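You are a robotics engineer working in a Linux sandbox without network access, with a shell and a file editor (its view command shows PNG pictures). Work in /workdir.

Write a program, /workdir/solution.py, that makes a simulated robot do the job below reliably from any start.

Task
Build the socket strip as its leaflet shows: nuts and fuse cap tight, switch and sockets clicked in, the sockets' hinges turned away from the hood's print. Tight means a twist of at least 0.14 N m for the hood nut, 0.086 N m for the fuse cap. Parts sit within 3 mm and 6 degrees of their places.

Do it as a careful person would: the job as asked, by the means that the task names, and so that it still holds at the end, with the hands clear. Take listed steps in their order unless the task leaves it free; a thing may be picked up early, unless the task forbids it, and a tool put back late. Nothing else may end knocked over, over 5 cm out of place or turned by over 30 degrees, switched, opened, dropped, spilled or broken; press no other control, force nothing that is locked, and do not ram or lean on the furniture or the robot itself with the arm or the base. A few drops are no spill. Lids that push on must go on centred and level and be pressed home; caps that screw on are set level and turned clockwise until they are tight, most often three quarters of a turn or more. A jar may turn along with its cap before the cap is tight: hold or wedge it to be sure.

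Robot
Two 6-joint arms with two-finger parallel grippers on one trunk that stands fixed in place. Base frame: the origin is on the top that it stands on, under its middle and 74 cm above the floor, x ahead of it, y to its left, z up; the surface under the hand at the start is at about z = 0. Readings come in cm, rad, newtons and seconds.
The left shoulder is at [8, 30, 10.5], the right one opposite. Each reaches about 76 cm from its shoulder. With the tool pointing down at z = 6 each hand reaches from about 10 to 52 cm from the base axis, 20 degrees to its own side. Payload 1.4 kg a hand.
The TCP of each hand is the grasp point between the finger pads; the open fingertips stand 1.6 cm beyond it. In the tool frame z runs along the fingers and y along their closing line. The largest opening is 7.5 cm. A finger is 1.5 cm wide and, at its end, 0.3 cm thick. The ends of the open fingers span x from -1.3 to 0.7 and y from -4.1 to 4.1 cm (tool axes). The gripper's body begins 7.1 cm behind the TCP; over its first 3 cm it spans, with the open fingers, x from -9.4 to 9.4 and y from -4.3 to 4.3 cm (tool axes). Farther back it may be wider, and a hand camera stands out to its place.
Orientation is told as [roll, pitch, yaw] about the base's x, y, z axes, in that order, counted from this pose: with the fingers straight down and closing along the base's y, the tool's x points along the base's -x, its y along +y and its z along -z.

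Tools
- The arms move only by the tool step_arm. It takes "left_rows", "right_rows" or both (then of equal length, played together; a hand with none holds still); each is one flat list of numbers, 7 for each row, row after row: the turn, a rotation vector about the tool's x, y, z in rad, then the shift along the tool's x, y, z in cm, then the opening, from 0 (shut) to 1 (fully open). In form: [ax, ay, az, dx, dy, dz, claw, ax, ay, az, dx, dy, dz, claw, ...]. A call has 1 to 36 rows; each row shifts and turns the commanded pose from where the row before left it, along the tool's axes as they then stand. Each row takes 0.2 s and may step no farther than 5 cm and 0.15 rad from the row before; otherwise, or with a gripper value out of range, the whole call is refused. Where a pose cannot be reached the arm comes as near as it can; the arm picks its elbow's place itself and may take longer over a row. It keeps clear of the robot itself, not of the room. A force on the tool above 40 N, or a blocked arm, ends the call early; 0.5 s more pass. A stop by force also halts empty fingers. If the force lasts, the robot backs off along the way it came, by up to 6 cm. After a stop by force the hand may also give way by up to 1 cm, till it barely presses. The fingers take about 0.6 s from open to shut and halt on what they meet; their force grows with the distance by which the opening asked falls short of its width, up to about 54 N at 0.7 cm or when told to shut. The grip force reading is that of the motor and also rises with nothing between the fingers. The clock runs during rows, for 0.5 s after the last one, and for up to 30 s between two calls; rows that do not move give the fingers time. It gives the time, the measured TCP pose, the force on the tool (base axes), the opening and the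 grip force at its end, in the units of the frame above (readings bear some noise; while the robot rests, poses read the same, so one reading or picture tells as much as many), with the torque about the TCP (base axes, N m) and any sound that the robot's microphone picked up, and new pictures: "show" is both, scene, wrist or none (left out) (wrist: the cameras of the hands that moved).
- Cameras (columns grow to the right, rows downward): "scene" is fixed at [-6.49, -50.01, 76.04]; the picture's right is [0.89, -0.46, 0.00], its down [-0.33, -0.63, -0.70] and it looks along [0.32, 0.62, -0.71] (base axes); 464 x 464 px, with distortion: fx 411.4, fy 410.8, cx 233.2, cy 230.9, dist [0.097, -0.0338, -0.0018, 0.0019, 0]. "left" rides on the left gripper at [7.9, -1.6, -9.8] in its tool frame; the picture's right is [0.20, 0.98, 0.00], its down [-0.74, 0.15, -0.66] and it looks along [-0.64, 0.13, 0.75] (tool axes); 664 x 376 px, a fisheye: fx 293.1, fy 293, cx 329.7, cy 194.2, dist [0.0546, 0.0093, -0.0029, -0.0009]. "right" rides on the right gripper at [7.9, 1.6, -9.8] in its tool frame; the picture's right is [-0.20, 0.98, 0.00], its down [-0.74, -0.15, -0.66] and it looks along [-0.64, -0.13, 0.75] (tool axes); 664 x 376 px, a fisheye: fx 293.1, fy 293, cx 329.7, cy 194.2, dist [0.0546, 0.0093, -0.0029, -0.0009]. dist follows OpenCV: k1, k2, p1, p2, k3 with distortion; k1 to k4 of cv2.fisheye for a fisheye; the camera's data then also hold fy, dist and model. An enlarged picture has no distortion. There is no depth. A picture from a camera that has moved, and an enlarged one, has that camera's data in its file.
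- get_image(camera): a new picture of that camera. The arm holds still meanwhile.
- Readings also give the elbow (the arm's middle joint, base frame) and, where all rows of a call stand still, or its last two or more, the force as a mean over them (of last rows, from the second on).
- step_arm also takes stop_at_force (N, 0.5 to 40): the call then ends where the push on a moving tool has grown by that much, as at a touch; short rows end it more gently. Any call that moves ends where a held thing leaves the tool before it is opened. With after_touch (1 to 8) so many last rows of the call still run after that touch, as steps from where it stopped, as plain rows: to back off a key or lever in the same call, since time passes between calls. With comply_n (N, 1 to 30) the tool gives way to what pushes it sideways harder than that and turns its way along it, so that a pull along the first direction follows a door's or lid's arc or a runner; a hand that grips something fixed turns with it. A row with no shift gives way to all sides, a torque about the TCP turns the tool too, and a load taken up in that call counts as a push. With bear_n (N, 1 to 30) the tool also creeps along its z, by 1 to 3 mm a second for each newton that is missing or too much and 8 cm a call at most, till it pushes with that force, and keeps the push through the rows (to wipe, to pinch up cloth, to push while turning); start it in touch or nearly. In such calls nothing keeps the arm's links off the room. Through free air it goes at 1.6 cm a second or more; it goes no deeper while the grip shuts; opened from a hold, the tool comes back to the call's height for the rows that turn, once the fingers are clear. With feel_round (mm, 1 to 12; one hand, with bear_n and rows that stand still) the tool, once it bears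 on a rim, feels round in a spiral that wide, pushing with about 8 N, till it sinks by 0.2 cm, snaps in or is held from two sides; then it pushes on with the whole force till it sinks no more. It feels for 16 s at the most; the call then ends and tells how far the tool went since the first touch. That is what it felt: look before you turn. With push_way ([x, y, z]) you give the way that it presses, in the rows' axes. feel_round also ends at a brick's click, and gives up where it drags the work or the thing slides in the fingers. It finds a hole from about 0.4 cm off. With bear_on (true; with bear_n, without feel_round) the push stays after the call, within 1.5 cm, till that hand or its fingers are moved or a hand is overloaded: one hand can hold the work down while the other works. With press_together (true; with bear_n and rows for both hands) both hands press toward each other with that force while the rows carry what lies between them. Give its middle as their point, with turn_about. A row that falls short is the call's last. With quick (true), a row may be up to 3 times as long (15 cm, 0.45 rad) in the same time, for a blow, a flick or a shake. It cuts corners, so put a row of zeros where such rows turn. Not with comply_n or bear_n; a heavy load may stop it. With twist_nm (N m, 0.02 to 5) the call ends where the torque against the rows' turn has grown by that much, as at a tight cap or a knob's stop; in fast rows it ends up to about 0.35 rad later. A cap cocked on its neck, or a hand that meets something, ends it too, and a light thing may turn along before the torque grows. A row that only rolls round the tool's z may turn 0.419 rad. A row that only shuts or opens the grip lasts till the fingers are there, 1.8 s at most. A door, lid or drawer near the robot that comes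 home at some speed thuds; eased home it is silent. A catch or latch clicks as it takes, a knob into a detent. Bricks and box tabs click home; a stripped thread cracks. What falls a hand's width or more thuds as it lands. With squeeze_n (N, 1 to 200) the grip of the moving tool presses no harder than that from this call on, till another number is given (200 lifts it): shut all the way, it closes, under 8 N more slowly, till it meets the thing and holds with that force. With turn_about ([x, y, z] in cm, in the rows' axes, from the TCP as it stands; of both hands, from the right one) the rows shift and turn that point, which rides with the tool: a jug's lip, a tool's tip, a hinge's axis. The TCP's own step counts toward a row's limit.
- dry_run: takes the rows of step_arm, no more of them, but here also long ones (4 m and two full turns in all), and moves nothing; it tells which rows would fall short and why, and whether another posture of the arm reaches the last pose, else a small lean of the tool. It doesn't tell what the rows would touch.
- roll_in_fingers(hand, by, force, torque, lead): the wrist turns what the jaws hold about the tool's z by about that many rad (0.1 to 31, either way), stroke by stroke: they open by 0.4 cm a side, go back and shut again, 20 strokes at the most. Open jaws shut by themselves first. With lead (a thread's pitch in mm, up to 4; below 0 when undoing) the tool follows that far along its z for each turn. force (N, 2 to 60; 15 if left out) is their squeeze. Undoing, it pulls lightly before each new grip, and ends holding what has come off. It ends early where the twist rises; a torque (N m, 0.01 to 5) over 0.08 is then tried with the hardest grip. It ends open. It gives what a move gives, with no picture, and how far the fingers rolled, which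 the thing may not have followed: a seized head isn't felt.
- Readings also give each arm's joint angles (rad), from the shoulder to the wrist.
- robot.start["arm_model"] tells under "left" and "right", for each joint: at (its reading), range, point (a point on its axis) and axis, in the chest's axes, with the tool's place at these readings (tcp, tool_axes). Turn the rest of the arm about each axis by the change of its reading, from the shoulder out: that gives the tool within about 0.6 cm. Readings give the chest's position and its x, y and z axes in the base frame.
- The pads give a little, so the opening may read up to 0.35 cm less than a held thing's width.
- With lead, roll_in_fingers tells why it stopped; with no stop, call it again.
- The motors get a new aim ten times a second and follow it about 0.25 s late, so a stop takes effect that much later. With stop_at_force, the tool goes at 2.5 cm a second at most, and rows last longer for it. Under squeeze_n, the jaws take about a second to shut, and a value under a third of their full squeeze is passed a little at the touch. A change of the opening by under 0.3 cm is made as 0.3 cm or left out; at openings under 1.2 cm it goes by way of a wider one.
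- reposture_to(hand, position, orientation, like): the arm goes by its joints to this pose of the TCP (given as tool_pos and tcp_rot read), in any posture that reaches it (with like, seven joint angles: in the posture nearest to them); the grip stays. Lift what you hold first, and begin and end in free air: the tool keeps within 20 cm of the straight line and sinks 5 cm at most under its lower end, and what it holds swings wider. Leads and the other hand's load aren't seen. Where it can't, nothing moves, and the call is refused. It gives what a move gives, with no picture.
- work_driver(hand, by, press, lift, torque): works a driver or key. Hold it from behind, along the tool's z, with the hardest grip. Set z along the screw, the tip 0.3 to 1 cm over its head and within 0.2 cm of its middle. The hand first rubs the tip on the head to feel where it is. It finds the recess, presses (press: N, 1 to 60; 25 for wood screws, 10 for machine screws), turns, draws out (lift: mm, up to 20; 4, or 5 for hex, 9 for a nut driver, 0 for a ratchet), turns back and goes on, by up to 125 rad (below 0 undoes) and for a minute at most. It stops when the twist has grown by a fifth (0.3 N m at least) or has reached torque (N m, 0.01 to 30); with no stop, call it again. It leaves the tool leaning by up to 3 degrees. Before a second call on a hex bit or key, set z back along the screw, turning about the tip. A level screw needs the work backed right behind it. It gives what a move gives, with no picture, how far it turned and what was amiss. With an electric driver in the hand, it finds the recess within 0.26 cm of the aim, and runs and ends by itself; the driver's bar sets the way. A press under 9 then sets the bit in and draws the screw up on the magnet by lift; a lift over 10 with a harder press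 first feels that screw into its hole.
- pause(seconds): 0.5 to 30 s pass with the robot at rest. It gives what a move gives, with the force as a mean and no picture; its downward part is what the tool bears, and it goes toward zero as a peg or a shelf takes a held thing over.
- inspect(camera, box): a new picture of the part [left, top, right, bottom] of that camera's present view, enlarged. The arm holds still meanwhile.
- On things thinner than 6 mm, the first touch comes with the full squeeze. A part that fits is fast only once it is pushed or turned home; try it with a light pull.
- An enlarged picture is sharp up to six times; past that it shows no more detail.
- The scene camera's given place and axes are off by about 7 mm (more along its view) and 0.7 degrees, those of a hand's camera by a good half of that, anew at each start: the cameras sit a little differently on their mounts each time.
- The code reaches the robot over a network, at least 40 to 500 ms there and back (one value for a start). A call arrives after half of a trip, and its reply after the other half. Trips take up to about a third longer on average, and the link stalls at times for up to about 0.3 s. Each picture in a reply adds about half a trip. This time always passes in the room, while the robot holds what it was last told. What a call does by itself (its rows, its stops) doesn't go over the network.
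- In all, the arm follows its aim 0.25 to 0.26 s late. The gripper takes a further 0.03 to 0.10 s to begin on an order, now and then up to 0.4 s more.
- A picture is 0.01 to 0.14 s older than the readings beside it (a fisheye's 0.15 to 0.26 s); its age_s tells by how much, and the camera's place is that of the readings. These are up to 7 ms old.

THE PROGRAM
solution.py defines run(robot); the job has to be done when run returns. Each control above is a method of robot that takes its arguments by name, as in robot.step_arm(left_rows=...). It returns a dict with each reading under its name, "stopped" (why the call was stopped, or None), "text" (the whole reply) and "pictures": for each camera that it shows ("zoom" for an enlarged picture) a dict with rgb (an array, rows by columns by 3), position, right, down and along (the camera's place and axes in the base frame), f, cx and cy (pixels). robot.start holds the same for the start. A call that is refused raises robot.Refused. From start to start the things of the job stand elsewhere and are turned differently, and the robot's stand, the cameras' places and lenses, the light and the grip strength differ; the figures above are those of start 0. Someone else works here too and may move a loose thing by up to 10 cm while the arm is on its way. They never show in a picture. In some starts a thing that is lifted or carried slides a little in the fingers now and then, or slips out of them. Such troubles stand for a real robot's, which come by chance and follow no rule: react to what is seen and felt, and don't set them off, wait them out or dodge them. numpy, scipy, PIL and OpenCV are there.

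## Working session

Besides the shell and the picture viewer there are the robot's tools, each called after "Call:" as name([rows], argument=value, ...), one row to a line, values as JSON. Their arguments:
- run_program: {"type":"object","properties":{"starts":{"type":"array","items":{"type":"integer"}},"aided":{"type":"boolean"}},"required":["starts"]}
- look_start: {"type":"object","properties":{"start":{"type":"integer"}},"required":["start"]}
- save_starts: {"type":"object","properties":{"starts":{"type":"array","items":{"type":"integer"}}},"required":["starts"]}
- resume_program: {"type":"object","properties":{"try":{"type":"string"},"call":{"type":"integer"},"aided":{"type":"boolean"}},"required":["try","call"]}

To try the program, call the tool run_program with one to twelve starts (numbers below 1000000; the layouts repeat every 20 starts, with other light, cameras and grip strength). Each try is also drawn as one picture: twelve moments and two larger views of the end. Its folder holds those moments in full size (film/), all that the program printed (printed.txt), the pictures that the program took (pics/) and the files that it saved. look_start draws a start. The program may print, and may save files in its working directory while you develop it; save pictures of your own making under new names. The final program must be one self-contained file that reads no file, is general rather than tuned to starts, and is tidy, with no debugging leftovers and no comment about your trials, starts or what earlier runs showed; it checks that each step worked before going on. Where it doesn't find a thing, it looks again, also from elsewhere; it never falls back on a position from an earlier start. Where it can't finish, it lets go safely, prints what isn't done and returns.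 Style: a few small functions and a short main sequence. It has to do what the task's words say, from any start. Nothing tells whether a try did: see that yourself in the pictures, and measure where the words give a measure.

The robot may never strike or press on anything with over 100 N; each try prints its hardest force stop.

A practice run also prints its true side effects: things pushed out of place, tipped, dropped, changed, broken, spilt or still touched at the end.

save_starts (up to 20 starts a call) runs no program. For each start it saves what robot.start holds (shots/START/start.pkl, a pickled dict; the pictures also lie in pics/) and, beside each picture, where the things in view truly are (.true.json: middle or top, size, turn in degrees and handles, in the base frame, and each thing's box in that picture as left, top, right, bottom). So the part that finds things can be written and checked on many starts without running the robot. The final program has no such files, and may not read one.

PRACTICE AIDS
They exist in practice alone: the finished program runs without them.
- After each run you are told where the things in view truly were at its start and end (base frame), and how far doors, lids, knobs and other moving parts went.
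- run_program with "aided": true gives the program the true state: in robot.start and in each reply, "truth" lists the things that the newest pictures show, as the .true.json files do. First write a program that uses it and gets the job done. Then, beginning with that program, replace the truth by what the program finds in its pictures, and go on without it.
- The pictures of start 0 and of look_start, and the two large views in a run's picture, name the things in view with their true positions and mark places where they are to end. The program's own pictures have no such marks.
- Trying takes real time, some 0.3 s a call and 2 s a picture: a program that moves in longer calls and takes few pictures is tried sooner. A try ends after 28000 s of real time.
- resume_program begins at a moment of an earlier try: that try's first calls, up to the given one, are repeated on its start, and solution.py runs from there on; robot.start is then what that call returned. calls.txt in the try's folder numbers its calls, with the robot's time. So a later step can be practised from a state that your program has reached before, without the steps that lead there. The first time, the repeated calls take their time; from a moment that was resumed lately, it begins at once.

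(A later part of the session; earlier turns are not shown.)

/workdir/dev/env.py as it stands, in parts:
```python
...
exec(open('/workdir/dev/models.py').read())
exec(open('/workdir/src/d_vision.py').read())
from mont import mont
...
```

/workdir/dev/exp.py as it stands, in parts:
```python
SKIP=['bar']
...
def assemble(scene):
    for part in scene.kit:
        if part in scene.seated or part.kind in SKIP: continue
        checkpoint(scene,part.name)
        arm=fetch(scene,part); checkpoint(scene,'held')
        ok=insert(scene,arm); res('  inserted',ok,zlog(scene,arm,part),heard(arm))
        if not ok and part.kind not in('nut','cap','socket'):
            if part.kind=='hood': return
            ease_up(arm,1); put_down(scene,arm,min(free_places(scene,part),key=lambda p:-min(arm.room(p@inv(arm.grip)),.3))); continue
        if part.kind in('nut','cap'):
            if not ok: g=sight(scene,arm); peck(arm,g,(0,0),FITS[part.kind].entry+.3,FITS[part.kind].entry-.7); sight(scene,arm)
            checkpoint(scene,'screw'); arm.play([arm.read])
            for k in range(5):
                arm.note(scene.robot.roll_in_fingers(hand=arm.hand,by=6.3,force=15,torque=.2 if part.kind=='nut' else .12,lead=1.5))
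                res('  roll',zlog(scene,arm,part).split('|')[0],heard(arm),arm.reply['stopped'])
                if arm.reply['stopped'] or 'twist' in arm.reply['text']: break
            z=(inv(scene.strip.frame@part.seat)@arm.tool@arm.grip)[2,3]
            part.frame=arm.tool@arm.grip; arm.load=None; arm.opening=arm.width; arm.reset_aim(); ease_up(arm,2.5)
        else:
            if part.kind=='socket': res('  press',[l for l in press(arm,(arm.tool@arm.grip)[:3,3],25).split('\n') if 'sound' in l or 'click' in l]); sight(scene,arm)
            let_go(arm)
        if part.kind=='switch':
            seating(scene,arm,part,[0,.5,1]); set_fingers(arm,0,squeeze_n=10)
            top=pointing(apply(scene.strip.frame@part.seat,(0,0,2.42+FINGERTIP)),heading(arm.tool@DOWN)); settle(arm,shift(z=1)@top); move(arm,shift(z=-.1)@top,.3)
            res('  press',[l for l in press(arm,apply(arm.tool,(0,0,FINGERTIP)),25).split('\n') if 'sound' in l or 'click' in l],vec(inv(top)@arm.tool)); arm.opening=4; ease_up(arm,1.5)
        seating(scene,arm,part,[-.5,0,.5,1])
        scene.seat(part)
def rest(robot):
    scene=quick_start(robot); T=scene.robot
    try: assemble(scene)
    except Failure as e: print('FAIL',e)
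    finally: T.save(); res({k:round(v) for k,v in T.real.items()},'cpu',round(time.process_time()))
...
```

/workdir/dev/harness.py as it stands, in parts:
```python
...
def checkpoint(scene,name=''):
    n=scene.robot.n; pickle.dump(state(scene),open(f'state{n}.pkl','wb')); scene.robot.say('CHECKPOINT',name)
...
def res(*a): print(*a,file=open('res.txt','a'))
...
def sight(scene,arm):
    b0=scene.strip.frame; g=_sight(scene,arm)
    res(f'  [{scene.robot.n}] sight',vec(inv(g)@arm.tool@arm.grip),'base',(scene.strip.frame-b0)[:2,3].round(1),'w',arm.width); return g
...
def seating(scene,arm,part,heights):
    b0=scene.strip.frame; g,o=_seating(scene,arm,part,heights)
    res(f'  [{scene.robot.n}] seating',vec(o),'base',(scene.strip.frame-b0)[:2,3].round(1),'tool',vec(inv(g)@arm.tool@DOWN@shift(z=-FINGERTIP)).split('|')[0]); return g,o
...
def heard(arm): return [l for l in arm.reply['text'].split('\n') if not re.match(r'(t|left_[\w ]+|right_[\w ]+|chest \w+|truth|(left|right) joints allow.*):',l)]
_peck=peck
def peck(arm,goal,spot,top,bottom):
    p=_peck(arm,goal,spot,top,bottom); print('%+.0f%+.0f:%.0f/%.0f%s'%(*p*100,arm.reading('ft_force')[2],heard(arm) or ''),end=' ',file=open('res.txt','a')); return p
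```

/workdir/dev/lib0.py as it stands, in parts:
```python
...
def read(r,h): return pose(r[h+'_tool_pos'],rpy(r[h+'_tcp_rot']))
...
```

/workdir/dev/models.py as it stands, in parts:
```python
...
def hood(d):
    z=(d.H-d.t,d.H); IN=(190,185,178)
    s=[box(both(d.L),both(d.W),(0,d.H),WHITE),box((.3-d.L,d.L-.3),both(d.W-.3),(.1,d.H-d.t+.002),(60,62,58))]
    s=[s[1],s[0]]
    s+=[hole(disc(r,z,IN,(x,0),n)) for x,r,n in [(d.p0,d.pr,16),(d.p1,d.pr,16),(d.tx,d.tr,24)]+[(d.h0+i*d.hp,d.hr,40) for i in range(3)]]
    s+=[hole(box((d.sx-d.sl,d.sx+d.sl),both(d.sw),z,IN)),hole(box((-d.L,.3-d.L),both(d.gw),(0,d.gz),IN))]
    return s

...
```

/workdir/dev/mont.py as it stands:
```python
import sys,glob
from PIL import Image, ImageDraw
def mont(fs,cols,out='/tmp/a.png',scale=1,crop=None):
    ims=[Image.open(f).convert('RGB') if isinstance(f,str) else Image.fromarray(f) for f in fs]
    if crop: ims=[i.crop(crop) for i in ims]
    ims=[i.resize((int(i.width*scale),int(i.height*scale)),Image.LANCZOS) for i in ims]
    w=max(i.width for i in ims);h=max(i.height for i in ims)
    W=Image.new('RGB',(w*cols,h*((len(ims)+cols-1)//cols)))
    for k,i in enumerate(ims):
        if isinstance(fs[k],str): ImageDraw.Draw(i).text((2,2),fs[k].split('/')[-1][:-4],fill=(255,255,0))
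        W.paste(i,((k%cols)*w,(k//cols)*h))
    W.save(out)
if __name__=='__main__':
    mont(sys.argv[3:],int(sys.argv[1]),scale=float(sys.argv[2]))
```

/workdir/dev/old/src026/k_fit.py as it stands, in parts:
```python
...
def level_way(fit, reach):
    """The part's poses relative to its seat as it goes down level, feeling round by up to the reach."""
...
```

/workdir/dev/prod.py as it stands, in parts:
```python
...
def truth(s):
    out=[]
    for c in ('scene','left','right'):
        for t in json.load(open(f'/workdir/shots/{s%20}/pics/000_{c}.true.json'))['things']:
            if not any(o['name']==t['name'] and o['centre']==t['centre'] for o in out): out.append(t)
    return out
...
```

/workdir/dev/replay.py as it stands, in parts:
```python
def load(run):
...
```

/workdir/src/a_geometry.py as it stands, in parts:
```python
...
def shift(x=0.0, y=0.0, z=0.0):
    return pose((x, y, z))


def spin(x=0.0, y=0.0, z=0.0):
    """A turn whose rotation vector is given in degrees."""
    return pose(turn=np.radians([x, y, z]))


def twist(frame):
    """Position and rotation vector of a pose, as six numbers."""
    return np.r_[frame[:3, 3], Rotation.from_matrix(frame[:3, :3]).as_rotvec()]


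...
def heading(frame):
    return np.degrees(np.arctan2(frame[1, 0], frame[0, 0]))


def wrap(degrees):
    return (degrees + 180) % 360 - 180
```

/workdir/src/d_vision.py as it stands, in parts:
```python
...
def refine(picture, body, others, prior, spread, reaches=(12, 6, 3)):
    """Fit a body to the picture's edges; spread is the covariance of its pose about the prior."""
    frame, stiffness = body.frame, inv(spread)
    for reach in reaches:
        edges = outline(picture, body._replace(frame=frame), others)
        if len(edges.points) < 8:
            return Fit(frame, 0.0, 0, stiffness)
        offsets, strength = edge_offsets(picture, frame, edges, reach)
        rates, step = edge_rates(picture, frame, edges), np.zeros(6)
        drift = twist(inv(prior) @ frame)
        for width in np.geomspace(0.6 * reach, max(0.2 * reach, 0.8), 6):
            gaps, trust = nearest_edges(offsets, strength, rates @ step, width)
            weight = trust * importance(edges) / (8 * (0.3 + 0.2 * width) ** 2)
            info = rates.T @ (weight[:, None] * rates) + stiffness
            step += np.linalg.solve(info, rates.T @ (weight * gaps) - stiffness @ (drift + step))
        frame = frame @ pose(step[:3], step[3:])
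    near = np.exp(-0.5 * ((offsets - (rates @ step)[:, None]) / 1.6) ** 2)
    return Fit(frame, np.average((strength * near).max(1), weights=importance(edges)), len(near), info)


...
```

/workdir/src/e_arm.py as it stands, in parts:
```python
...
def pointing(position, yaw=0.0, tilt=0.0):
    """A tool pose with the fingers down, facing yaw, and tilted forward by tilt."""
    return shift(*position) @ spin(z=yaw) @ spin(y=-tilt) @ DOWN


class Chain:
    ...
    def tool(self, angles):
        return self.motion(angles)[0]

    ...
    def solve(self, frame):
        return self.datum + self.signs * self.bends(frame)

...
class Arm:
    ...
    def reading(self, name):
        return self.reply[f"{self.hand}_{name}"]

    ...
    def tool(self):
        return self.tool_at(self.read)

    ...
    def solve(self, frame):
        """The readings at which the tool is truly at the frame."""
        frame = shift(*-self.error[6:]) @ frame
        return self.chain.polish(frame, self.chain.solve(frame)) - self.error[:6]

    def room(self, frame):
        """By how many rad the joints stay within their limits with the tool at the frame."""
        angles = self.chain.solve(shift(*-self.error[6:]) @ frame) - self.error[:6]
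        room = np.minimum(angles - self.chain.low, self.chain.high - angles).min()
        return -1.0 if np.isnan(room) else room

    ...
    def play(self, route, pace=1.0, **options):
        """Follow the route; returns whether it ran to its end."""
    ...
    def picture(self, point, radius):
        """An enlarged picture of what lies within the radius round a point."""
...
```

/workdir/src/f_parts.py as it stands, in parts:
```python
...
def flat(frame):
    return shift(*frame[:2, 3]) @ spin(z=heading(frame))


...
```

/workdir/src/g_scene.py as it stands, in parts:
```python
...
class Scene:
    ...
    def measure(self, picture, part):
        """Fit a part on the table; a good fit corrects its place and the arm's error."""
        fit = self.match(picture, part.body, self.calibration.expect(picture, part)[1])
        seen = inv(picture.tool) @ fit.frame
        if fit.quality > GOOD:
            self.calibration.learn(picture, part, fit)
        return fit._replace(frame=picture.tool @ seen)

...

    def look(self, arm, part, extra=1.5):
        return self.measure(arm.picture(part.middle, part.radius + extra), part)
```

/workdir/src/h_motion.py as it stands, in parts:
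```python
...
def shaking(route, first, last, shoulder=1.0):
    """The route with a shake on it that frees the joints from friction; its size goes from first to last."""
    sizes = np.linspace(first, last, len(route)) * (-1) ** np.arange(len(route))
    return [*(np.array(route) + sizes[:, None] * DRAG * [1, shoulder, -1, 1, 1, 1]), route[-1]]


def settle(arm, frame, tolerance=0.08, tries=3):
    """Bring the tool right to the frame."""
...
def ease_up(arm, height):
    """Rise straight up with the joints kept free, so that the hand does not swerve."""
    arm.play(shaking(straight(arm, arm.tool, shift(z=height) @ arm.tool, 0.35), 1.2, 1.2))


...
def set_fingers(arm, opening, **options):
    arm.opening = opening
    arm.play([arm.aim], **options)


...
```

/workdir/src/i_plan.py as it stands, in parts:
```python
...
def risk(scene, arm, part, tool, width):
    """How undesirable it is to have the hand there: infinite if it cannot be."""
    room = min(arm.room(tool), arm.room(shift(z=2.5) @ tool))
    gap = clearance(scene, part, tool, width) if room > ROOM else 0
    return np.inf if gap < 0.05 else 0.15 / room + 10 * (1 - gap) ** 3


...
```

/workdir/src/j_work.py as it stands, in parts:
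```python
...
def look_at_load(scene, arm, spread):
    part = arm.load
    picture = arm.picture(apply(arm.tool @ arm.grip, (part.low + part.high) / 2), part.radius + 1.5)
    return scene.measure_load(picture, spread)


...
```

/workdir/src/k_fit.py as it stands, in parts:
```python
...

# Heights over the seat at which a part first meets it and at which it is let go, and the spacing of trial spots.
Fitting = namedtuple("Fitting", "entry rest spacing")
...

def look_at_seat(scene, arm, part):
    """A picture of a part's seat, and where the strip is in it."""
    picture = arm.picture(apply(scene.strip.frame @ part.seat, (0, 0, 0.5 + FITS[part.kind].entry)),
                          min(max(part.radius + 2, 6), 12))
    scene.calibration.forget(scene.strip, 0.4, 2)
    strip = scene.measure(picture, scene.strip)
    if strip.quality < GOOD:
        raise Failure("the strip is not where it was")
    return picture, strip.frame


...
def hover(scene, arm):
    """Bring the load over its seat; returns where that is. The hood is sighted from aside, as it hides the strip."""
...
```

View /tmp/a.png

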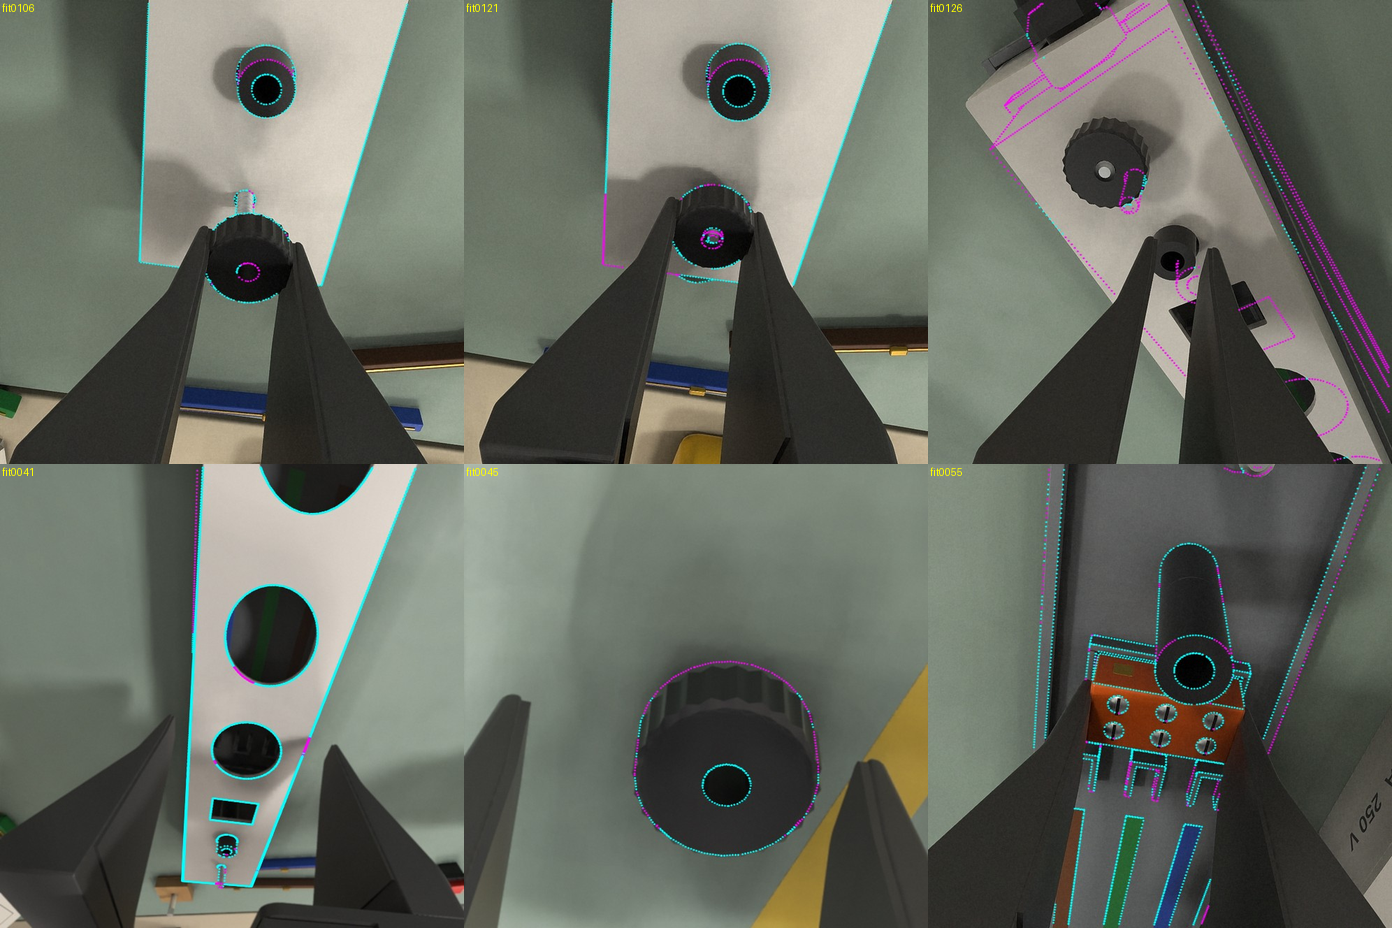

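```bash
cd /workdir
python3 - <<'EOF'
s=open('src/k_fit.py').read()
a=s.index("# Heights over"); b=s.index("def look_at_seat")
s=s[:a]+'''# Heights over the seat at which a part first meets it and at which it comes to rest, and the spacing of trial spots.
# A part with a square foot goes in with one corner first: that corner, its dips in degrees and how far inside it starts.
Fitting = namedtuple("Fitting", "entry rest spacing corner dips insets", defaults=[(0, 0)] * 3)
FITS = {
    "bar": Fitting(0.58, 0, 0),
    "gland": Fitting(1.8, 0, 0.06, (0.13, 1.29), (12, 8), (0.14, 0.25)),
    "block": Fitting(0.5, 0, 0.06, (0.9, 1.9), (10, 5), (0.25, 0.25)),
    "hood": Fitting(1.9, 0.15, 0.1),
    "nut": Fitting(1.7, 0.35, 0.08),
    "fuse": Fitting(3.03, 2.0, 0.06),
    "cap": Fitting(0.93, 0.2, 0.08),
    "switch": Fitting(1.78, 0.7, 0.06, (0.98, 1.39), (8, 6), (0.25, 0.25)),
    "socket": Fitting(2.2, 0.2, 0.07),
}


'''+s[b:]
a=s.index("def peck(")
s=s[:a]+'''def level_way(top, bottom):
    return [shift(z=z) for z in [top] * 4 + list(np.linspace(top, bottom, 8))]


def corner_way(fit, sides):
    """Poses over the seat: a corner dips in, slides into the mouth's corner, and the part comes upright."""
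    keys = np.array([(-1, 0.35, 1), (-1, -0.3, 1), (0.5, -0.35, 1), (0.6, -0.65, 0), (0.3, -0.75, 0)])
    corner, insets, dips = np.multiply(sides, [fit.corner, fit.insets, fit.dips])
    way = []
    for share in [0] * 5 + list(np.linspace(0, 4, 30)):
        inset, z, dip = (np.interp(share, range(5), column) for column in keys.T)
        way.append(shift(*corner + inset * insets, fit.entry + z) @ spin(-dip * dips[1], dip * dips[0]) @ shift(*-corner))
    return way


def corner_ways(scene, arm, goal):
    """The ways in with a corner first for which the hand has room, the best first."""
    part, fit = arm.load, FITS[arm.load.kind]
    ways = [corner_way(fit, sides) for sides in itertools.product((1, -1), repeat=2) if any(fit.dips)]
    costs = [risk(scene, arm, part, goal @ shift(z=0.15) @ way[12] @ inv(arm.grip), arm.width) for way in ways]
    return [ways[index] for index in np.argsort(costs) if costs[index] < np.inf]


def peck(arm, goal, spot, way):
    """Follow a way down on a spot of the goal with the load; returns where it has got to."""
    arm.play(shaking([arm.solve(goal @ shift(*spot) @ frame @ inv(arm.grip)) for frame in way], 1.8, 1.3))
    return (inv(goal) @ arm.tool @ arm.grip)[:3, 3]


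def insert(scene, arm):
    """Try spot after spot with the load till it has sunk into its seat; returns whether it has."""
    part, fit = arm.load, FITS[arm.load.kind]
    goal = hover(scene, arm)
    corners = corner_ways(scene, arm, goal)
    middle, height, misses = np.zeros(2), fit.entry, 0
    for _ in range(30):
        spot = middle + fit.spacing * np.sqrt(misses) * np.array([np.cos(2.4 * misses), np.sin(2.4 * misses)])
        outside = height == fit.entry
        way = level_way(height + 0.3 * (misses > 0 or outside), max(height - 0.7, fit.rest - 0.4))
        *place, reached = peck(arm, goal, spot, corners[misses % len(corners)] if outside and corners else way)
        if corners and outside or misses % 5 == 4 and part.kind != "hood":
            goal = sight(scene, arm)
            *place, reached = (inv(goal) @ arm.tool @ arm.grip)[:3, 3]
            middle = np.zeros(2)
        if reached < fit.rest + 0.22:
            scene.strip.frame = flat(arm.tool @ arm.grip @ inv(part.seat)) if part.kind == "hood" else scene.strip.frame
            return True
        misses += 1
        if reached < height - 0.33:
            middle, height, misses = np.array(place), reached, 0
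        if misses > MISSES.get(part.kind, 12):
            break
    return False
MISSES = {"nut": 7, "cap": 5, "socket": 7, "block": 4, "switch": 4}


def yaw_range(scene, arm, centre):
    """The widest span of headings, first to last clockwise, in which the hand can stand over a point."""
    ahead = heading(arm.tool @ DOWN) + np.degrees(arm.read[5] - arm.chain.datum[5]) * arm.chain.signs[5]
    yaws = np.arange(360, -361, -10) + round(heading(arm.tool @ DOWN))
    fine = [arm.room(pointing(centre, yaw)) > 0.08 for yaw in yaws]
    spans = [[yaw for yaw, _ in group] for ok, group in itertools.groupby(zip(yaws, fine), lambda pair: pair[1]) if ok]
    span = max(spans, key=len)
    return span[0], span[-1]
'''
s=s.replace("    ahead = heading(arm.tool @ DOWN) + np.degrees(arm.read[5] - arm.chain.datum[5]) * arm.chain.signs[5]\n","")
open('src/k_fit.py','w').write(s)

s=open('src/d_vision.py').read()
s=s.replace("""    near = np.exp(-0.5 * ((offsets - (rates @ step)[:, None]) / 1.6) ** 2)
""","""    slack = np.clip(0.03 * picture.f / norm(frame[:3, 3] - picture.eye), 1.6, 3)
    near = np.exp(-0.5 * ((offsets - (rates @ step)[:, None]) / slack) ** 2)
""")
open('src/d_vision.py','w').write(s)
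s=open('src/g_scene.py').read()
s=s.replace("def look(self, arm, part, extra=1.5):\n        return self.measure(arm.picture(part.middle, part.radius + extra), part)","def look(self, arm, part):\n        return self.measure(arm.picture(part.middle, max(part.radius + 1.5, 4.5)), part)")
open('src/g_scene.py','w').write(s)
s=open('src/j_work.py').read()
s=s.replace("(part.low + part.high) / 2), part.radius + 1.5)","(part.low + part.high) / 2), max(part.radius + 1.5, 4))")
open('src/j_work.py','w').write(s)
s=open('dev/harness.py').read()
s=s.replace("def peck(arm,goal,spot,top,bottom):\n    p=_peck(arm,goal,spot,top,bottom)","def peck(arm,goal,spot,way):\n    p=_peck(arm,goal,spot,way)")
open('dev/harness.py','w').write(s)
s=open('dev/exp.py').read()
a=s.index("            if not ok: g=sight"); b=s.index("        else:\n            if part.kind=='socket'")
s=s[:a]+'''            if not ok: g=sight(scene,arm); peck(arm,g,(0,0),level_way(FITS[part.kind].entry+.3,FITS[part.kind].entry-.7))
            sight(scene,arm); screw_test(scene,arm,part,part is scene.kit[7])
'''+s[b:]
s+='''
def screw_test(scene,arm,part,destroy):
    hold=HOLDS[part.kind][0]; arm.play([arm.read]); arm.load=None; set_fingers(arm,hold.width+1.2); checkpoint(scene,'screw')
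    g,off=seating(scene,arm,part,[0,.35]); home=g[:3,3].copy()
    plan=[8]*7+([15,25,40] if destroy else [15])
    for k,F in enumerate(plan):
        c=g[:3,3]+[0,0,hold.tips[2]+FINGERTIP+max(off[2,3],0)]
        first,last=yaw_range(scene,arm,c); mid=(first+last)/2; half=min((first-last)/2,90 if F==8 else 30)
        now=heading(arm.tool@DOWN); now=mid+wrap(now-mid)
        arm.play([arm.solve(pointing(c,y)) for y in np.linspace(now,mid+half,2+int(abs(now-mid-half)/8))])
        settle(arm,pointing(c,mid+half),.07,2); set_fingers(arm,0,squeeze_n=F); out=[f'{F}N w{arm.width} span {2*half:.0f}:']
        yaws=np.linspace(mid+half,mid-half,25)[1:]
        for chunk in np.split(yaws,3):
            arm.play(shaking([arm.solve(pointing(c-[0,0,.15],y)) for y in chunk],1.2,1.2))
            e=twist(inv(pointing(c,chunk[-1]))@arm.tool)
            out.append('lag%.0f tz%.2f e%+.0f%+.0f%+.0f %s'%((arm.aim-arm.read)[5]*1000,arm.reading('ft_torque')[2],*e[:3]*100,heard(arm) or ''))
        arm.play([arm.read]); set_fingers(arm,hold.width+1.2); res('  ',*out)
        g,off=seating(scene,arm,part,[0,.35])
    ease_up(arm,2.5)
'''
open('dev/exp.py','w').write(s)
EOF
cat > solution.py <<'EOF'
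exec(open('/workdir/dev/prod.py').read()); exec(open('/workdir/dev/harness.py').read())
exec(open('/workdir/dev/exp.py').read())
def run(robot):
    y=[t for t in robot.start['truth'] if t['name']=='strip base'][0]['centre'][1]
    SKIP.extend(['gland','block'] if y>18 else ['gland','nut','cap','fuse'] if y>12 else ['gland','block','nut'])
    rest(robot)
EOF
python3 -c "exec(open('solution.py').read())"
```

```text
(no output)
```

Call:
run_program(starts=[4,6,1], aided=true)

```text
start 4: the program ran to its end; ended at 40 s after 23 calls; force stops 0; side effects: st hood is still touched; picture: runs/028_start4/film.png
truly, at the start (base frame, cm): strip base middle [31.8, 21.9, 2.9], turned -103.0 degrees; brown bus bar middle [28.2, 44.5, 0.7], turned -4.0 degrees; green bus bar middle [53.3, 39.6, 0.7], turned -93.0 degrees; blue bus bar middle [28.6, 40.4, 0.7], turned 1.0 degrees; terminal block middle [52.4, 25.7, 0.8], turned -65.0 degrees; strip gland middle [48.0, 43.9, 1.2], turned -70.0 degrees; strip hood middle [44.7, 21.4, 1.9], turned -89.0 degrees; cartridge fuse middle [41.0, 44.7, 2.0], turned -91.0 degrees; hood nut middle [19.3, -7.3, 0.6], turned -107.0 degrees; hood nut middle [49.8, 1.3, 0.6], turned 76.0 degrees; snap-in socket middle [24.6, 0.0, 1.8], turned 76.0 degrees; snap-in socket middle [15.8, 3.5, 1.8], turned 177.0 degrees; snap-in socket middle [40.1, -8.3, 1.8], turned 71.0 degrees; rocker switch middle [10.0, 43.6, 1.4], turned -172.0 degrees; fuse cap middle [53.6, 12.9, 0.8], turned -38.0 degrees; rail nut middle [40.3, -20.5, 0.9], turned -90.0 degrees
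truly, at the end (base frame, cm): strip base middle [31.8, 21.9, 2.9], turned -103.0 degrees; brown bus bar middle [28.2, 44.5, 0.7], turned -4.0 degrees; green bus bar middle [53.3, 39.6, 0.7], turned -93.0 degrees; blue bus bar middle [28.6, 40.4, 0.7], turned 1.0 degrees; terminal block middle [52.9, 26.9, 0.8], turned -90.0 degrees; strip gland middle [48.0, 43.9, 1.2], turned -70.0 degrees; strip hood middle [48.4, 23.2, 1.9], turned -82.0 degrees; cartridge fuse middle [41.0, 44.7, 2.0], turned -91.0 degrees; hood nut middle [19.3, -7.3, 0.6], turned -107.0 degrees; hood nut middle [49.8, 1.3, 0.6], turned 76.0 degrees; snap-in socket middle [24.6, 0.0, 1.8], turned 76.0 degrees; snap-in socket middle [15.8, 3.5, 1.8], turned 177.0 degrees; snap-in socket middle [40.1, -8.3, 1.8], turned 71.0 degrees; rocker switch middle [10.0, 43.6, 1.4], turned -172.0 degrees; fuse cap middle [53.8, 12.9, 0.8], turned -41.0 degrees; socket strip leaflet middle [64.7, 21.5, 16.3], turned -90.0 degrees
truly, parts that move: socket lid turns from 0 (shut) to 115 (open) degrees: -0 at the start, -0 to -0 on the way, -0 at the end
FAIL the fingers missed the hood

start 6: the program ran to its end; ended at 92 s after 45 calls; force stops 0; side effects: socket strip leaflet is still touched; picture: runs/028_start6/film.png
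truly, at the start (base frame, cm): strip base middle [31.9, 11.2, 2.9], turned -87.0 degrees; brown bus bar middle [28.0, 37.7, 0.7], turned -1.0 degrees; green bus bar middle [39.0, 40.6, 0.7], turned 88.0 degrees; blue bus bar middle [29.3, 32.2, 0.7], turned 14.0 degrees; terminal block middle [15.5, 35.4, 0.8], turned -38.0 degrees; strip gland middle [21.9, 5.5, 1.2], turned -63.0 degrees; strip hood middle [44.0, 9.6, 1.9], turned -87.0 degrees; cartridge fuse middle [52.5, 27.8, 2.0], turned -108.0 degrees; hood nut middle [19.7, 11.4, 0.6], turned -116.0 degrees; hood nut middle [15.7, 7.1, 0.6], turned -82.0 degrees; snap-in socket middle [23.2, -12.1, 1.8], turned 94.0 degrees; snap-in socket middle [14.9, -15.2, 1.8], turned 106.0 degrees; snap-in socket middle [39.4, -12.9, 1.8], turned 83.0 degrees; rocker switch middle [21.2, 24.5, 1.4], turned -131.0 degrees; fuse cap middle [21.0, -3.8, 0.8], turned 26.0 degrees; rail nut middle [40.3, -30.5, 0.9], turned -90.0 degrees
truly, at the end (base frame, cm): strip base middle [31.9, 10.9, 2.9], turned -87.0 degrees; brown bus bar middle [28.0, 37.7, 0.7], turned -1.0 degrees; green bus bar middle [39.0, 40.6, 0.7], turned 88.0 degrees; blue bus bar middle [29.3, 32.2, 0.7], turned 14.0 degrees; terminal block middle [15.5, 35.4, 0.8], turned -38.0 degrees; strip gland middle [21.9, 5.5, 1.2], turned -63.0 degrees; strip hood middle [31.9, 10.9, 2.5], turned -87.0 degrees; cartridge fuse middle [52.5, 27.8, 2.0], turned -108.0 degrees; hood nut middle [19.7, 11.4, 0.6], turned -116.0 degrees; hood nut middle [15.7, 7.1, 0.6], turned -82.0 degrees; snap-in socket middle [23.2, -12.1, 1.8], turned 94.0 degrees; snap-in socket middle [39.4, -12.9, 1.8], turned 83.0 degrees; rocker switch middle [21.2, 24.5, 1.4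], turned -131.0 degrees; fuse cap middle [21.0, -3.8, 0.8], turned 26.0 degrees; fuse block middle [52.5, 27.8, 0.7], turned -108.0 degrees; mounting rail middle [29.8, -37.0, 0.4], turned 0.0 degrees
truly, parts that move: socket lid turns from 0 (shut) to 115 (open) degrees: -0 at the start, -0 to -0 on the way, -0 at the end
FAIL the fingers missed the fuse

start 1: the program ran to its end; ended at 241 s after 127 calls; force stops 0; side effects: none; picture: runs/028_start1/film.png
truly, at the start (base frame, cm): strip base middle [33.9, 15.4, 2.9], turned -88.0 degrees; brown bus bar middle [21.5, 36.0, 0.7], turned 18.0 degrees; green bus bar middle [49.4, 41.6, 0.7], turned 160.0 degrees; blue bus bar middle [29.7, 41.6, 0.7], turned -176.0 degrees; terminal block middle [24.0, 21.5, 0.8], turned 105.0 degrees; strip gland middle [21.6, 5.7, 1.2], turned 4.0 degrees; strip hood middle [43.3, 11.5, 1.9], turned -90.0 degrees; cartridge fuse middle [52.4, 21.5, 2.0], turned -77.0 degrees; hood nut middle [10.4, 2.7, 0.6], turned -179.0 degrees; hood nut middle [15.5, 17.1, 0.6], turned 116.0 degrees; snap-in socket middle [41.2, -11.9, 1.8], turned 130.0 degrees; snap-in socket middle [27.1, -16.4, 1.8], turned -16.0 degrees; snap-in socket middle [50.6, 14.0, 1.8], turned 14.0 degrees; rocker switch middle [30.5, -9.0, 1.4], turned 12.0 degrees; fuse cap middle [51.7, -5.8, 0.8], turned -51.0 degrees; rail nut middle [40.3, -30.5, 0.9], turned -90.0 degrees
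truly, at the end (base frame, cm): strip base middle [34.3, 15.6, 2.9], turned -89.0 degrees; brown bus bar middle [21.5, 36.0, 0.7], turned 18.0 degrees; green bus bar middle [49.4, 41.6, 0.7], turned 160.0 degrees; blue bus bar middle [29.7, 41.6, 0.7], turned -176.0 degrees; terminal block middle [34.3, 21.8, 1.1], turned 91.0 degrees; strip gland middle [21.6, 5.7, 1.2], turned 4.0 degrees; strip hood middle [34.4, 15.6, 2.2], turned -89.0 degrees; cartridge fuse middle [52.4, 21.5, 2.0], turned -77.0 degrees; hood nut middle [10.4, 2.7, 0.6], turned -179.0 degrees; hood nut middle [15.5, 17.1, 0.6], turned 116.0 degrees; snap-in socket middle [21.6, -6.1, 1.8], turned -120.0 degrees; snap-in socket middle [27.1, -16.4, 1.8], turned -16.0 degrees; snap-in socket middle [50.6, 14.0, 1.8], turned 14.0 degrees; rocker switch middle [34.3, 21.8, 3.8], turned -90.0 degrees; fuse cap middle [51.7, -5.8, 0.8], turned -51.0 degrees; socket lid middle [21.4, -6.0, 3.5], turned to -0.0 degrees (shut 0.0, open 115.0)
truly, parts that move: socket lid turns from 0 (shut) to 115 (open) degrees: -0 at the start, -0 to -0 on the way, -0 at the end
FAIL no hand can take the socket
```

```bash
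cd /workdir; for s in 4 6 1; do echo == $s; cat runs/028_start$s/res.txt | sed 's/ tool (.*//' | cut -c1-320; done
```

```text
== 4
[17] pick hood left cost 0.9 yaw 180 tilt 0 to [32. 22.]
{'reposture_to': 2, 'step_arm': 44, 'inspect': 15, 'get_image': 1, 'dry_run': 1} cpu 3
== 6
[17] pick hood left cost 2.1 yaw 0 tilt 0 to [32. 11.]
   grip off (-1 +3 +7|+0.8 -0.3 -0.0) w 5.98
  [26] sight (-38 -790 +571|-0.4 +1.2 +0.1) base [-0.  -0.2] w 5.98
+10+1:196/4 +4-2:185/6 +13-12:185/5 +8+2:130/-0 +13+3:60/0 +20+10:36/2   inserted True (-0 -0 +36|+0.1 -0.5 +0.0) []
  [38] seating (+5 +12 +18|+0.7 -1.2 +0.2) base [-0.1  0. ]
[39] pick fuse left cost 2.0 yaw 90 tilt 10 to [39. 29.]
{'reposture_to': 3, 'step_arm': 107, 'inspect': 25, 'get_image': 2, 'dry_run': 3} cpu 6
== 1
[17] pick block left cost 1.0 yaw 180 tilt 0 to [34. 22.]
   grip off (-21 -4 -19|-0.9 +2.3 +0.1) w 3.7
  [25] sight (-11 +6 +141|+0.5 +0.2 -0.1) base [-0.1  0. ] w 3.7
-9-4:32/3   [28] sight (-3 -5 +34|-0.4 -0.9 -0.1) base [-0. -0.] w 3.7
+8+22:-10/2   [31] sight (-10 -3 -10|+0.4 -1.0 -0.0) base [-0.2  0.2] w 3.7
  inserted True (-9 -2 -9|+0.4 -1.0 -0.0) []
  [35] seating (-2 -2 -2|+0.1 -0.6 -0.0) base [-0.1  0.1]
[36] pick hood left cost 1.0 yaw 0 tilt 0 to [34. 16.]
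   grip off (-9 +2 +6|+0.5 +0.2 -0.0) w 5.98
  [45] sight (-40 -812 +581|-0.8 +0.8 +0.0) base [ 0.1 -0.1] w 5.98
-1-2:195/6 -5-8:126/-0 -5-10:59/1 -4-12:56/4 -4-8:55/5 -2-14:55/4 +2-5:2/1   inserted True (-0 +0 +3|-0.1 -0.3 -0.0) []
  [58] seating (+2 +16 -6|+0.4 +0.1 +0.7) base [-0.1  0.1]
[59] pick switch left cost 1.1 yaw 180 tilt 0 to [33. 22.]
   grip off (+14 -5 +18|-0.9 -1.2 +0.4) w 3.22
  [70] sight (+7 -11 +263|-0.4 +1.1 -1.3) base [0.1 0. ] w 3.22
-8-13:88/-1   [73] sight (-13 -0 +84|-0.1 -0.3 +0.4) base [-0.1 -0.1] w 3.22
  inserted True (-13 +0 +85|-0.3 -0.3 +0.4) []
  [77] seating (-15 -1 +3|-0.5 -0.9 +0.1) base [ 0.  -0.1]
  press [] (+4 -4 -22|+0.2 +0.1 +0.1)
  [85] seating (-9 -1 -8|-0.3 -0.2 +0.1) base [0.7 0.1]
[86] pick socket right cost 1.0 yaw 270 tilt 10 to [25. -6.]
   grip off (-4 -4 +23|-1.0 -1.8 +0.2) w 4.62
[102] pick socket right cost 0.7 yaw 270 tilt 0 to [23. -6.]
   grip off (+0 -10 -12|-0.3 +0.1 -0.1) w 4.31
[115] pick socket right cost 0.7 yaw 270 tilt 0 to [21. -6.]
   grip off (-3 -1 +12|-0.0 +0.6 +0.0) w 4.31
{'reposture_to': 2, 'step_arm': 315, 'inspect': 54, 'get_image': 1, 'dry_run': 10} cpu 16
```

```bash
cd /workdir && tail -9 runs/028_start4/trace.txt | cut -c1-200;  tail -9 runs/028_start6/trace.txt | cut -c1-250; grep -n -i "click\|sound" runs/028_start1/trace.txt | cut -c1-300; sed -n '/^\[71\]/,/^\[85\]/p' runs/028_start1/trace.txt | cut -c1-130; python3 dev/mont.py 3 0.7 $(ls runs/028_start4/fit* | tail -1) runs/028_start4/film/11* $(ls runs/028_start6/fit* | tail -1) runs/028_start6/film/11* runs/028_start1/fit0077.jpg runs/028_start1/fit0085.jpg
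```

```text
[15] step_arm {'left_rows': 12} t 23.3 [31.99, 27.77, 12.91] F [0.7, -1.1, 1.4] w 7.5 left_mean force: [1.36, -1.32, 0.73] | right_mean force: [1.85, 0.82, 2.74] | left joints allow a turn about the t
[16]   fit base q=0.73 n=1173 d=[-0.34  0.01 -0.04] [0.1 0.5 0.3]
[16] CHECKPOINT hood
[18] step_arm {'left_rows': 28} t 30.3 [44.64, 21.52, 6.08] F [-0.6, -0.2, 2.4] w 7.5 left joints allow a turn about the tool's z of: [3.84, -0.175]
[19]   fit hood q=0.64 n=733 d=[0.91 2.05 0.17] [ 0.1 -0.4 -0.3]
[20] step_arm {'left_rows': 2} t 31.7 [46.47, 20.96, 5.17] F [-6.2, 2.6, 6.5] w 7.47 left joints allow a turn about the tool's z of: [3.84, -0.175]
[21] step_arm {'left_rows': 9} t 34.1 [46.46, 20.98, 5.18] F [-0.2, 1.5, 10.0] w 7.47 left joints allow a turn about the tool's z of: [3.84, -0.175]
[22] step_arm {'left_rows': 9} t 36.5 [46.48, 20.92, 5.1] F [-8.1, 2.4, 9.7] w 7.47 left joints allow a turn about the tool's z of: [3.84, -0.175]
[23] step_arm {'left_rows': 1, 'squeeze_n': 30} t 40.4 [46.51, 20.53, 5.13] F [-1.0, 0.8, 11.6] w 0.08 left_mean force: [-2.83, 1.35, 10.5] | right_mean force: [1.38, 0.57, 1.99] | left joints allow a
[38]   fit hood q=0.91 n=711 d=[ 0.05  0.12 -0.32] [ 0.7 -1.2  0.2]
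[38]   fit hood q=0.91 n=714 d=[ 0.05  0.12 -0.81] [ 0.7 -1.2  0.2]
[38] CHECKPOINT fuse
[40] step_arm {'left_rows': 14} t 82.6 [52.41, 27.95, 7.43] F [-0.4, -1.3, 1.2] w 1.99 left joints allow a turn about the tool's z of: [1.745, -2.443]
[41]   fit fuse q=0.46 n=119 d=[-0.24 -0.07  0.45] [ 4.7  0.7 -1.8]
[42] step_arm {'left_rows': 2} t 84.5 [52.8, 28.11, 5.87] F [-4.2, -0.8, 5.7] w 1.99 left joints allow a turn about the tool's z of: [1.745, -2.443]
[43] step_arm {'left_rows': 9} t 87.2 [52.78, 28.09, 5.88] F [-5.5, 0.3, 3.0] w 1.99 left joints allow a turn about the tool's z of: [1.745, -2.443]
[44] step_arm {'left_rows': 9} t 89.8 [52.73, 28.09, 5.83] F [0.7, 0.3, 7.2] w 1.99 left joints allow a turn about the tool's z of: [1.745, -2.443]
[45] step_arm {'left_rows': 1, 'squeeze_n': 15} t 91.7 [52.59, 28.17, 5.24] F [-1.2, -0.3, 5.4] w 0.0 left_mean force: [-1.13, 0.08, 5.69] | right_mean force: [0.82, 0.53, 0.67] | left joints allow a turn about the tool's z of: [1.745, -2.443]
[71] step_arm {'left_rows': 36} t 149.8 [33.29, 21.89, 5.92] F [-1.6, 0.8, 0.1] w 3.22 left joints allow a turn about the tool's z
[72] step_arm {'left_rows': 1} t 150.8 [33.31, 21.91, 5.94] F [0.4, -0.4, -0.6] w 3.22 left joints allow a turn about the tool's z
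[73]   fit base q=0.87 n=205 d=[ 0.06 -0.18 -0.01] [-0.2  0.  -0.3]
[73]   fit switch q=0.65 n=204 d=[ 0.01  0.   -0.01] [ 0.  -0.2 -0.1]
[74] step_arm {'left_rows': 1} t 152.9 [33.32, 21.97, 5.93] F [-0.3, 0.2, -0.1] w 3.22 left joints allow a turn about the tool's z
[75] step_arm {'left_rows': 1} t 154.2 [33.31, 21.93, 5.93] F [-0.1, 0.5, 0.0] w 4.01 left_mean force: [0.08, 0.23, -0.09] | right
[76] step_arm {'left_rows': 8} t 156.6 [33.23, 21.87, 7.91] F [-0.5, -0.2, -1.4] w 4.01 left joints allow a turn about the tool's 
[77]   fit base q=0.84 n=212 d=[ 0.06 -0.01 -0.02] [-0.2  0.4 -0. ]
[77]   fit switch q=0.69 n=271 d=[-0.15 -0.01  0.03] [-0.5 -0.9  0.1]
[77]   fit switch q=0.69 n=271 d=[-0.15 -0.01 -0.46] [-0.4 -0.9  0.1]
[77]   fit switch q=0.69 n=272 d=[-0.14 -0.   -0.95] [-0.4 -1.   0.1]
[78] step_arm {'left_rows': 1, 'squeeze_n': 10} t 160.9 [33.27, 21.94, 7.99] F [-0.4, 0.4, -0.9] w 0.02 left_mean force: [0.14, 0.
[79] step_arm {'left_rows': 9} t 163.4 [33.41, 21.58, 7.44] F [1.5, -0.3, 0.8] w 0.02 left joints allow a turn about the tool's z 
[80] step_arm {'left_rows': 9} t 166.0 [33.3, 21.59, 7.24] F [-0.2, -0.3, -0.7] w 0.02 left joints allow a turn about the tool's z
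[81] step_arm {'left_rows': 4} t 167.6 [33.42, 21.59, 6.63] F [0.7, 0.1, 4.3] w 0.02 left joints allow a turn about the tool's z o
[82] step_arm {'left_rows': 7} t 169.7 [33.09, 21.74, 6.19] F [-0.2, -0.3, 21.1] w 0.02 left_mean force: [0.21, -0.31, 21.7] | rig
[83] step_arm {'left_rows': 3} t 171.1 [33.33, 21.53, 6.56] F [-0.1, 1.7, 2.4] w 0.02 left joints allow a turn about the tool's z 
[84] step_arm {'left_rows': 6} t 173.1 [33.27, 21.5, 7.74] F [-1.5, 0.2, -1.5] w 4.02 left joints allow a turn about the tool's z 
[85]   fit base q=0.87 n=255 d=[-0.13  0.81 -0.02] [ 0.2  0.  -1.3]
```

View /tmp/a.png

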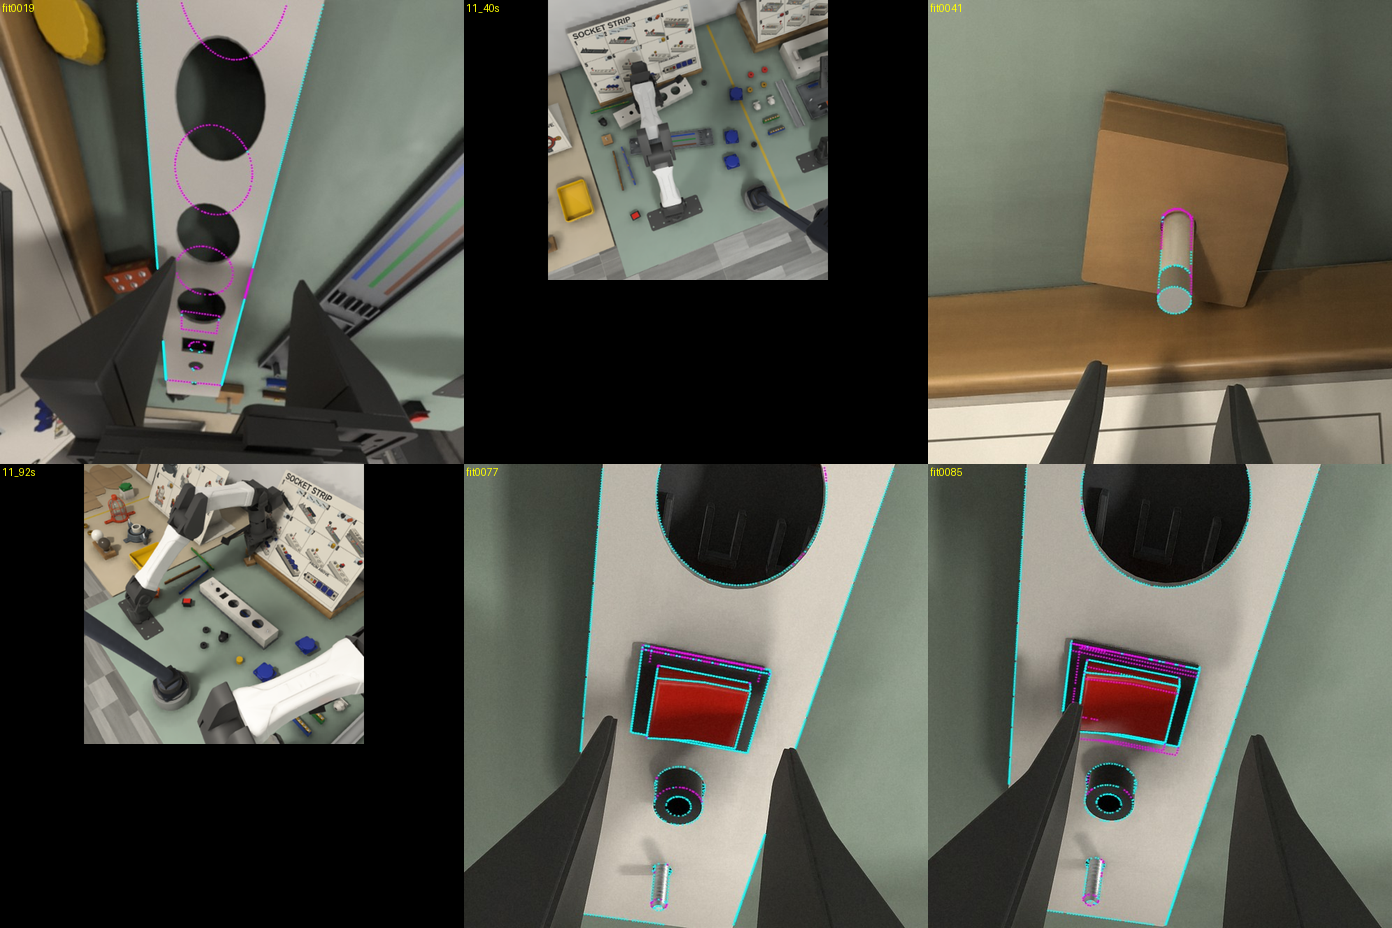

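```bash
cd /workdir
python3 - <<'EOF'
exec(open('/workdir/dev/prod.py').read())
for s in range(20):
    T=truth(s); b=[t for t in T if t['name']=='strip base'][0]
    print(s,b['centre'][:2],[(t['name'][:12],t['centre'],t['yaw']) for t in T if 'leaflet' in t['name'] or 'tray' in t['name']])
T=truth(4)
for t in T:
    if 'leaflet' in t['name'] or t['name'] in('hood nut','rocker switch','snap-in socket','fuse cap','cartridge fuse','fuse block'): print(t)
print(sorted({t['name'] for s in range(20) for t in truth(s)}))
EOF
```

```text
0 [31.3, 8.7] []
1 [33.9, 15.4] []
2 [33.5, 14.6] []
3 [33.1, 19.3] []
4 [31.8, 21.9] []
5 [32.6, 12.3] []
6 [31.9, 11.2] []
7 [32.5, 13.1] []
8 [32.8, 29.9] []
9 [33.6, 31.6] []
10 [31.8, 11.5] []
11 [31.8, 11.5] []
12 [31.0, 28.4] []
13 [32.9, 29.7] []
14 [32.6, 12.3] []
15 [31.2, 21.4] []
16 [30.7, 11.8] []
17 [34.3, 21.5] []
18 [31.8, 11.5] []
19 [26.6, 6.3] []
{'name': 'cartridge fuse', 'centre': [41.0, 44.7, 2.0], 'size': [0.6, 0.6, 3.2], 'yaw': -91.0, 'tilt': 0, 'foot_top_z': [0.4, 3.6]}
{'name': 'hood nut', 'centre': [19.3, -7.3, 0.6], 'size': [2.2, 2.1, 1.2], 'yaw': -107.0, 'tilt': 0, 'foot_top_z': [0.0, 1.2], 'box': [336, 235, 347, 245]}
{'name': 'hood nut', 'centre': [49.8, 1.3, 0.6], 'size': [2.2, 2.1, 1.2], 'yaw': 76.0, 'tilt': 0, 'foot_top_z': [0.0, 1.2], 'box': [254, 132, 263, 142]}
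{'name': 'snap-in socket', 'centre': [24.6, 0.0, 1.8], 'size': [5.0, 5.2, 3.7], 'yaw': 76.0, 'tilt': 0, 'foot_top_z': [0.0, 3.7], 'box': [292, 216, 317, 239]}
{'name': 'snap-in socket', 'centre': [15.8, 3.5, 1.8], 'size': [5.0, 5.2, 3.7], 'yaw': 177.0, 'tilt': 0, 'foot_top_z': [0.0, 3.7], 'box': [291, 255, 318, 281]}
{'name': 'snap-in socket', 'centre': [40.1, -8.3, 1.8], 'size': [5.0, 5.2, 3.7], 'yaw': 71.0, 'tilt': 0, 'foot_top_z': [0.0, 3.7], 'box': [300, 146, 323, 167]}
{'name': 'rocker switch', 'centre': [10.0, 43.6, 1.4], 'size': [2.5, 3.3, 2.7], 'yaw': -172.0, 'tilt': 0, 'foot_top_z': [0.0, 2.7], 'box': [136, 349, 154, 366]}
{'name': 'fuse cap', 'centre': [53.6, 12.9, 0.8], 'size': [2.0, 1.9, 1.6], 'yaw': -38.0, 'tilt': 0, 'foot_top_z': [0.0, 1.6], 'box': [204, 135, 212, 144]}
['blue bus bar', 'breaker box cover', 'brown bus bar', 'cartridge fuse', 'cover nut', 'fuse cap', 'green bus bar', 'hood nut', 'rail nut', 'rocker switch', 'snap-in socket', 'strip base', 'strip gland', 'strip hood', 'terminal block']
```

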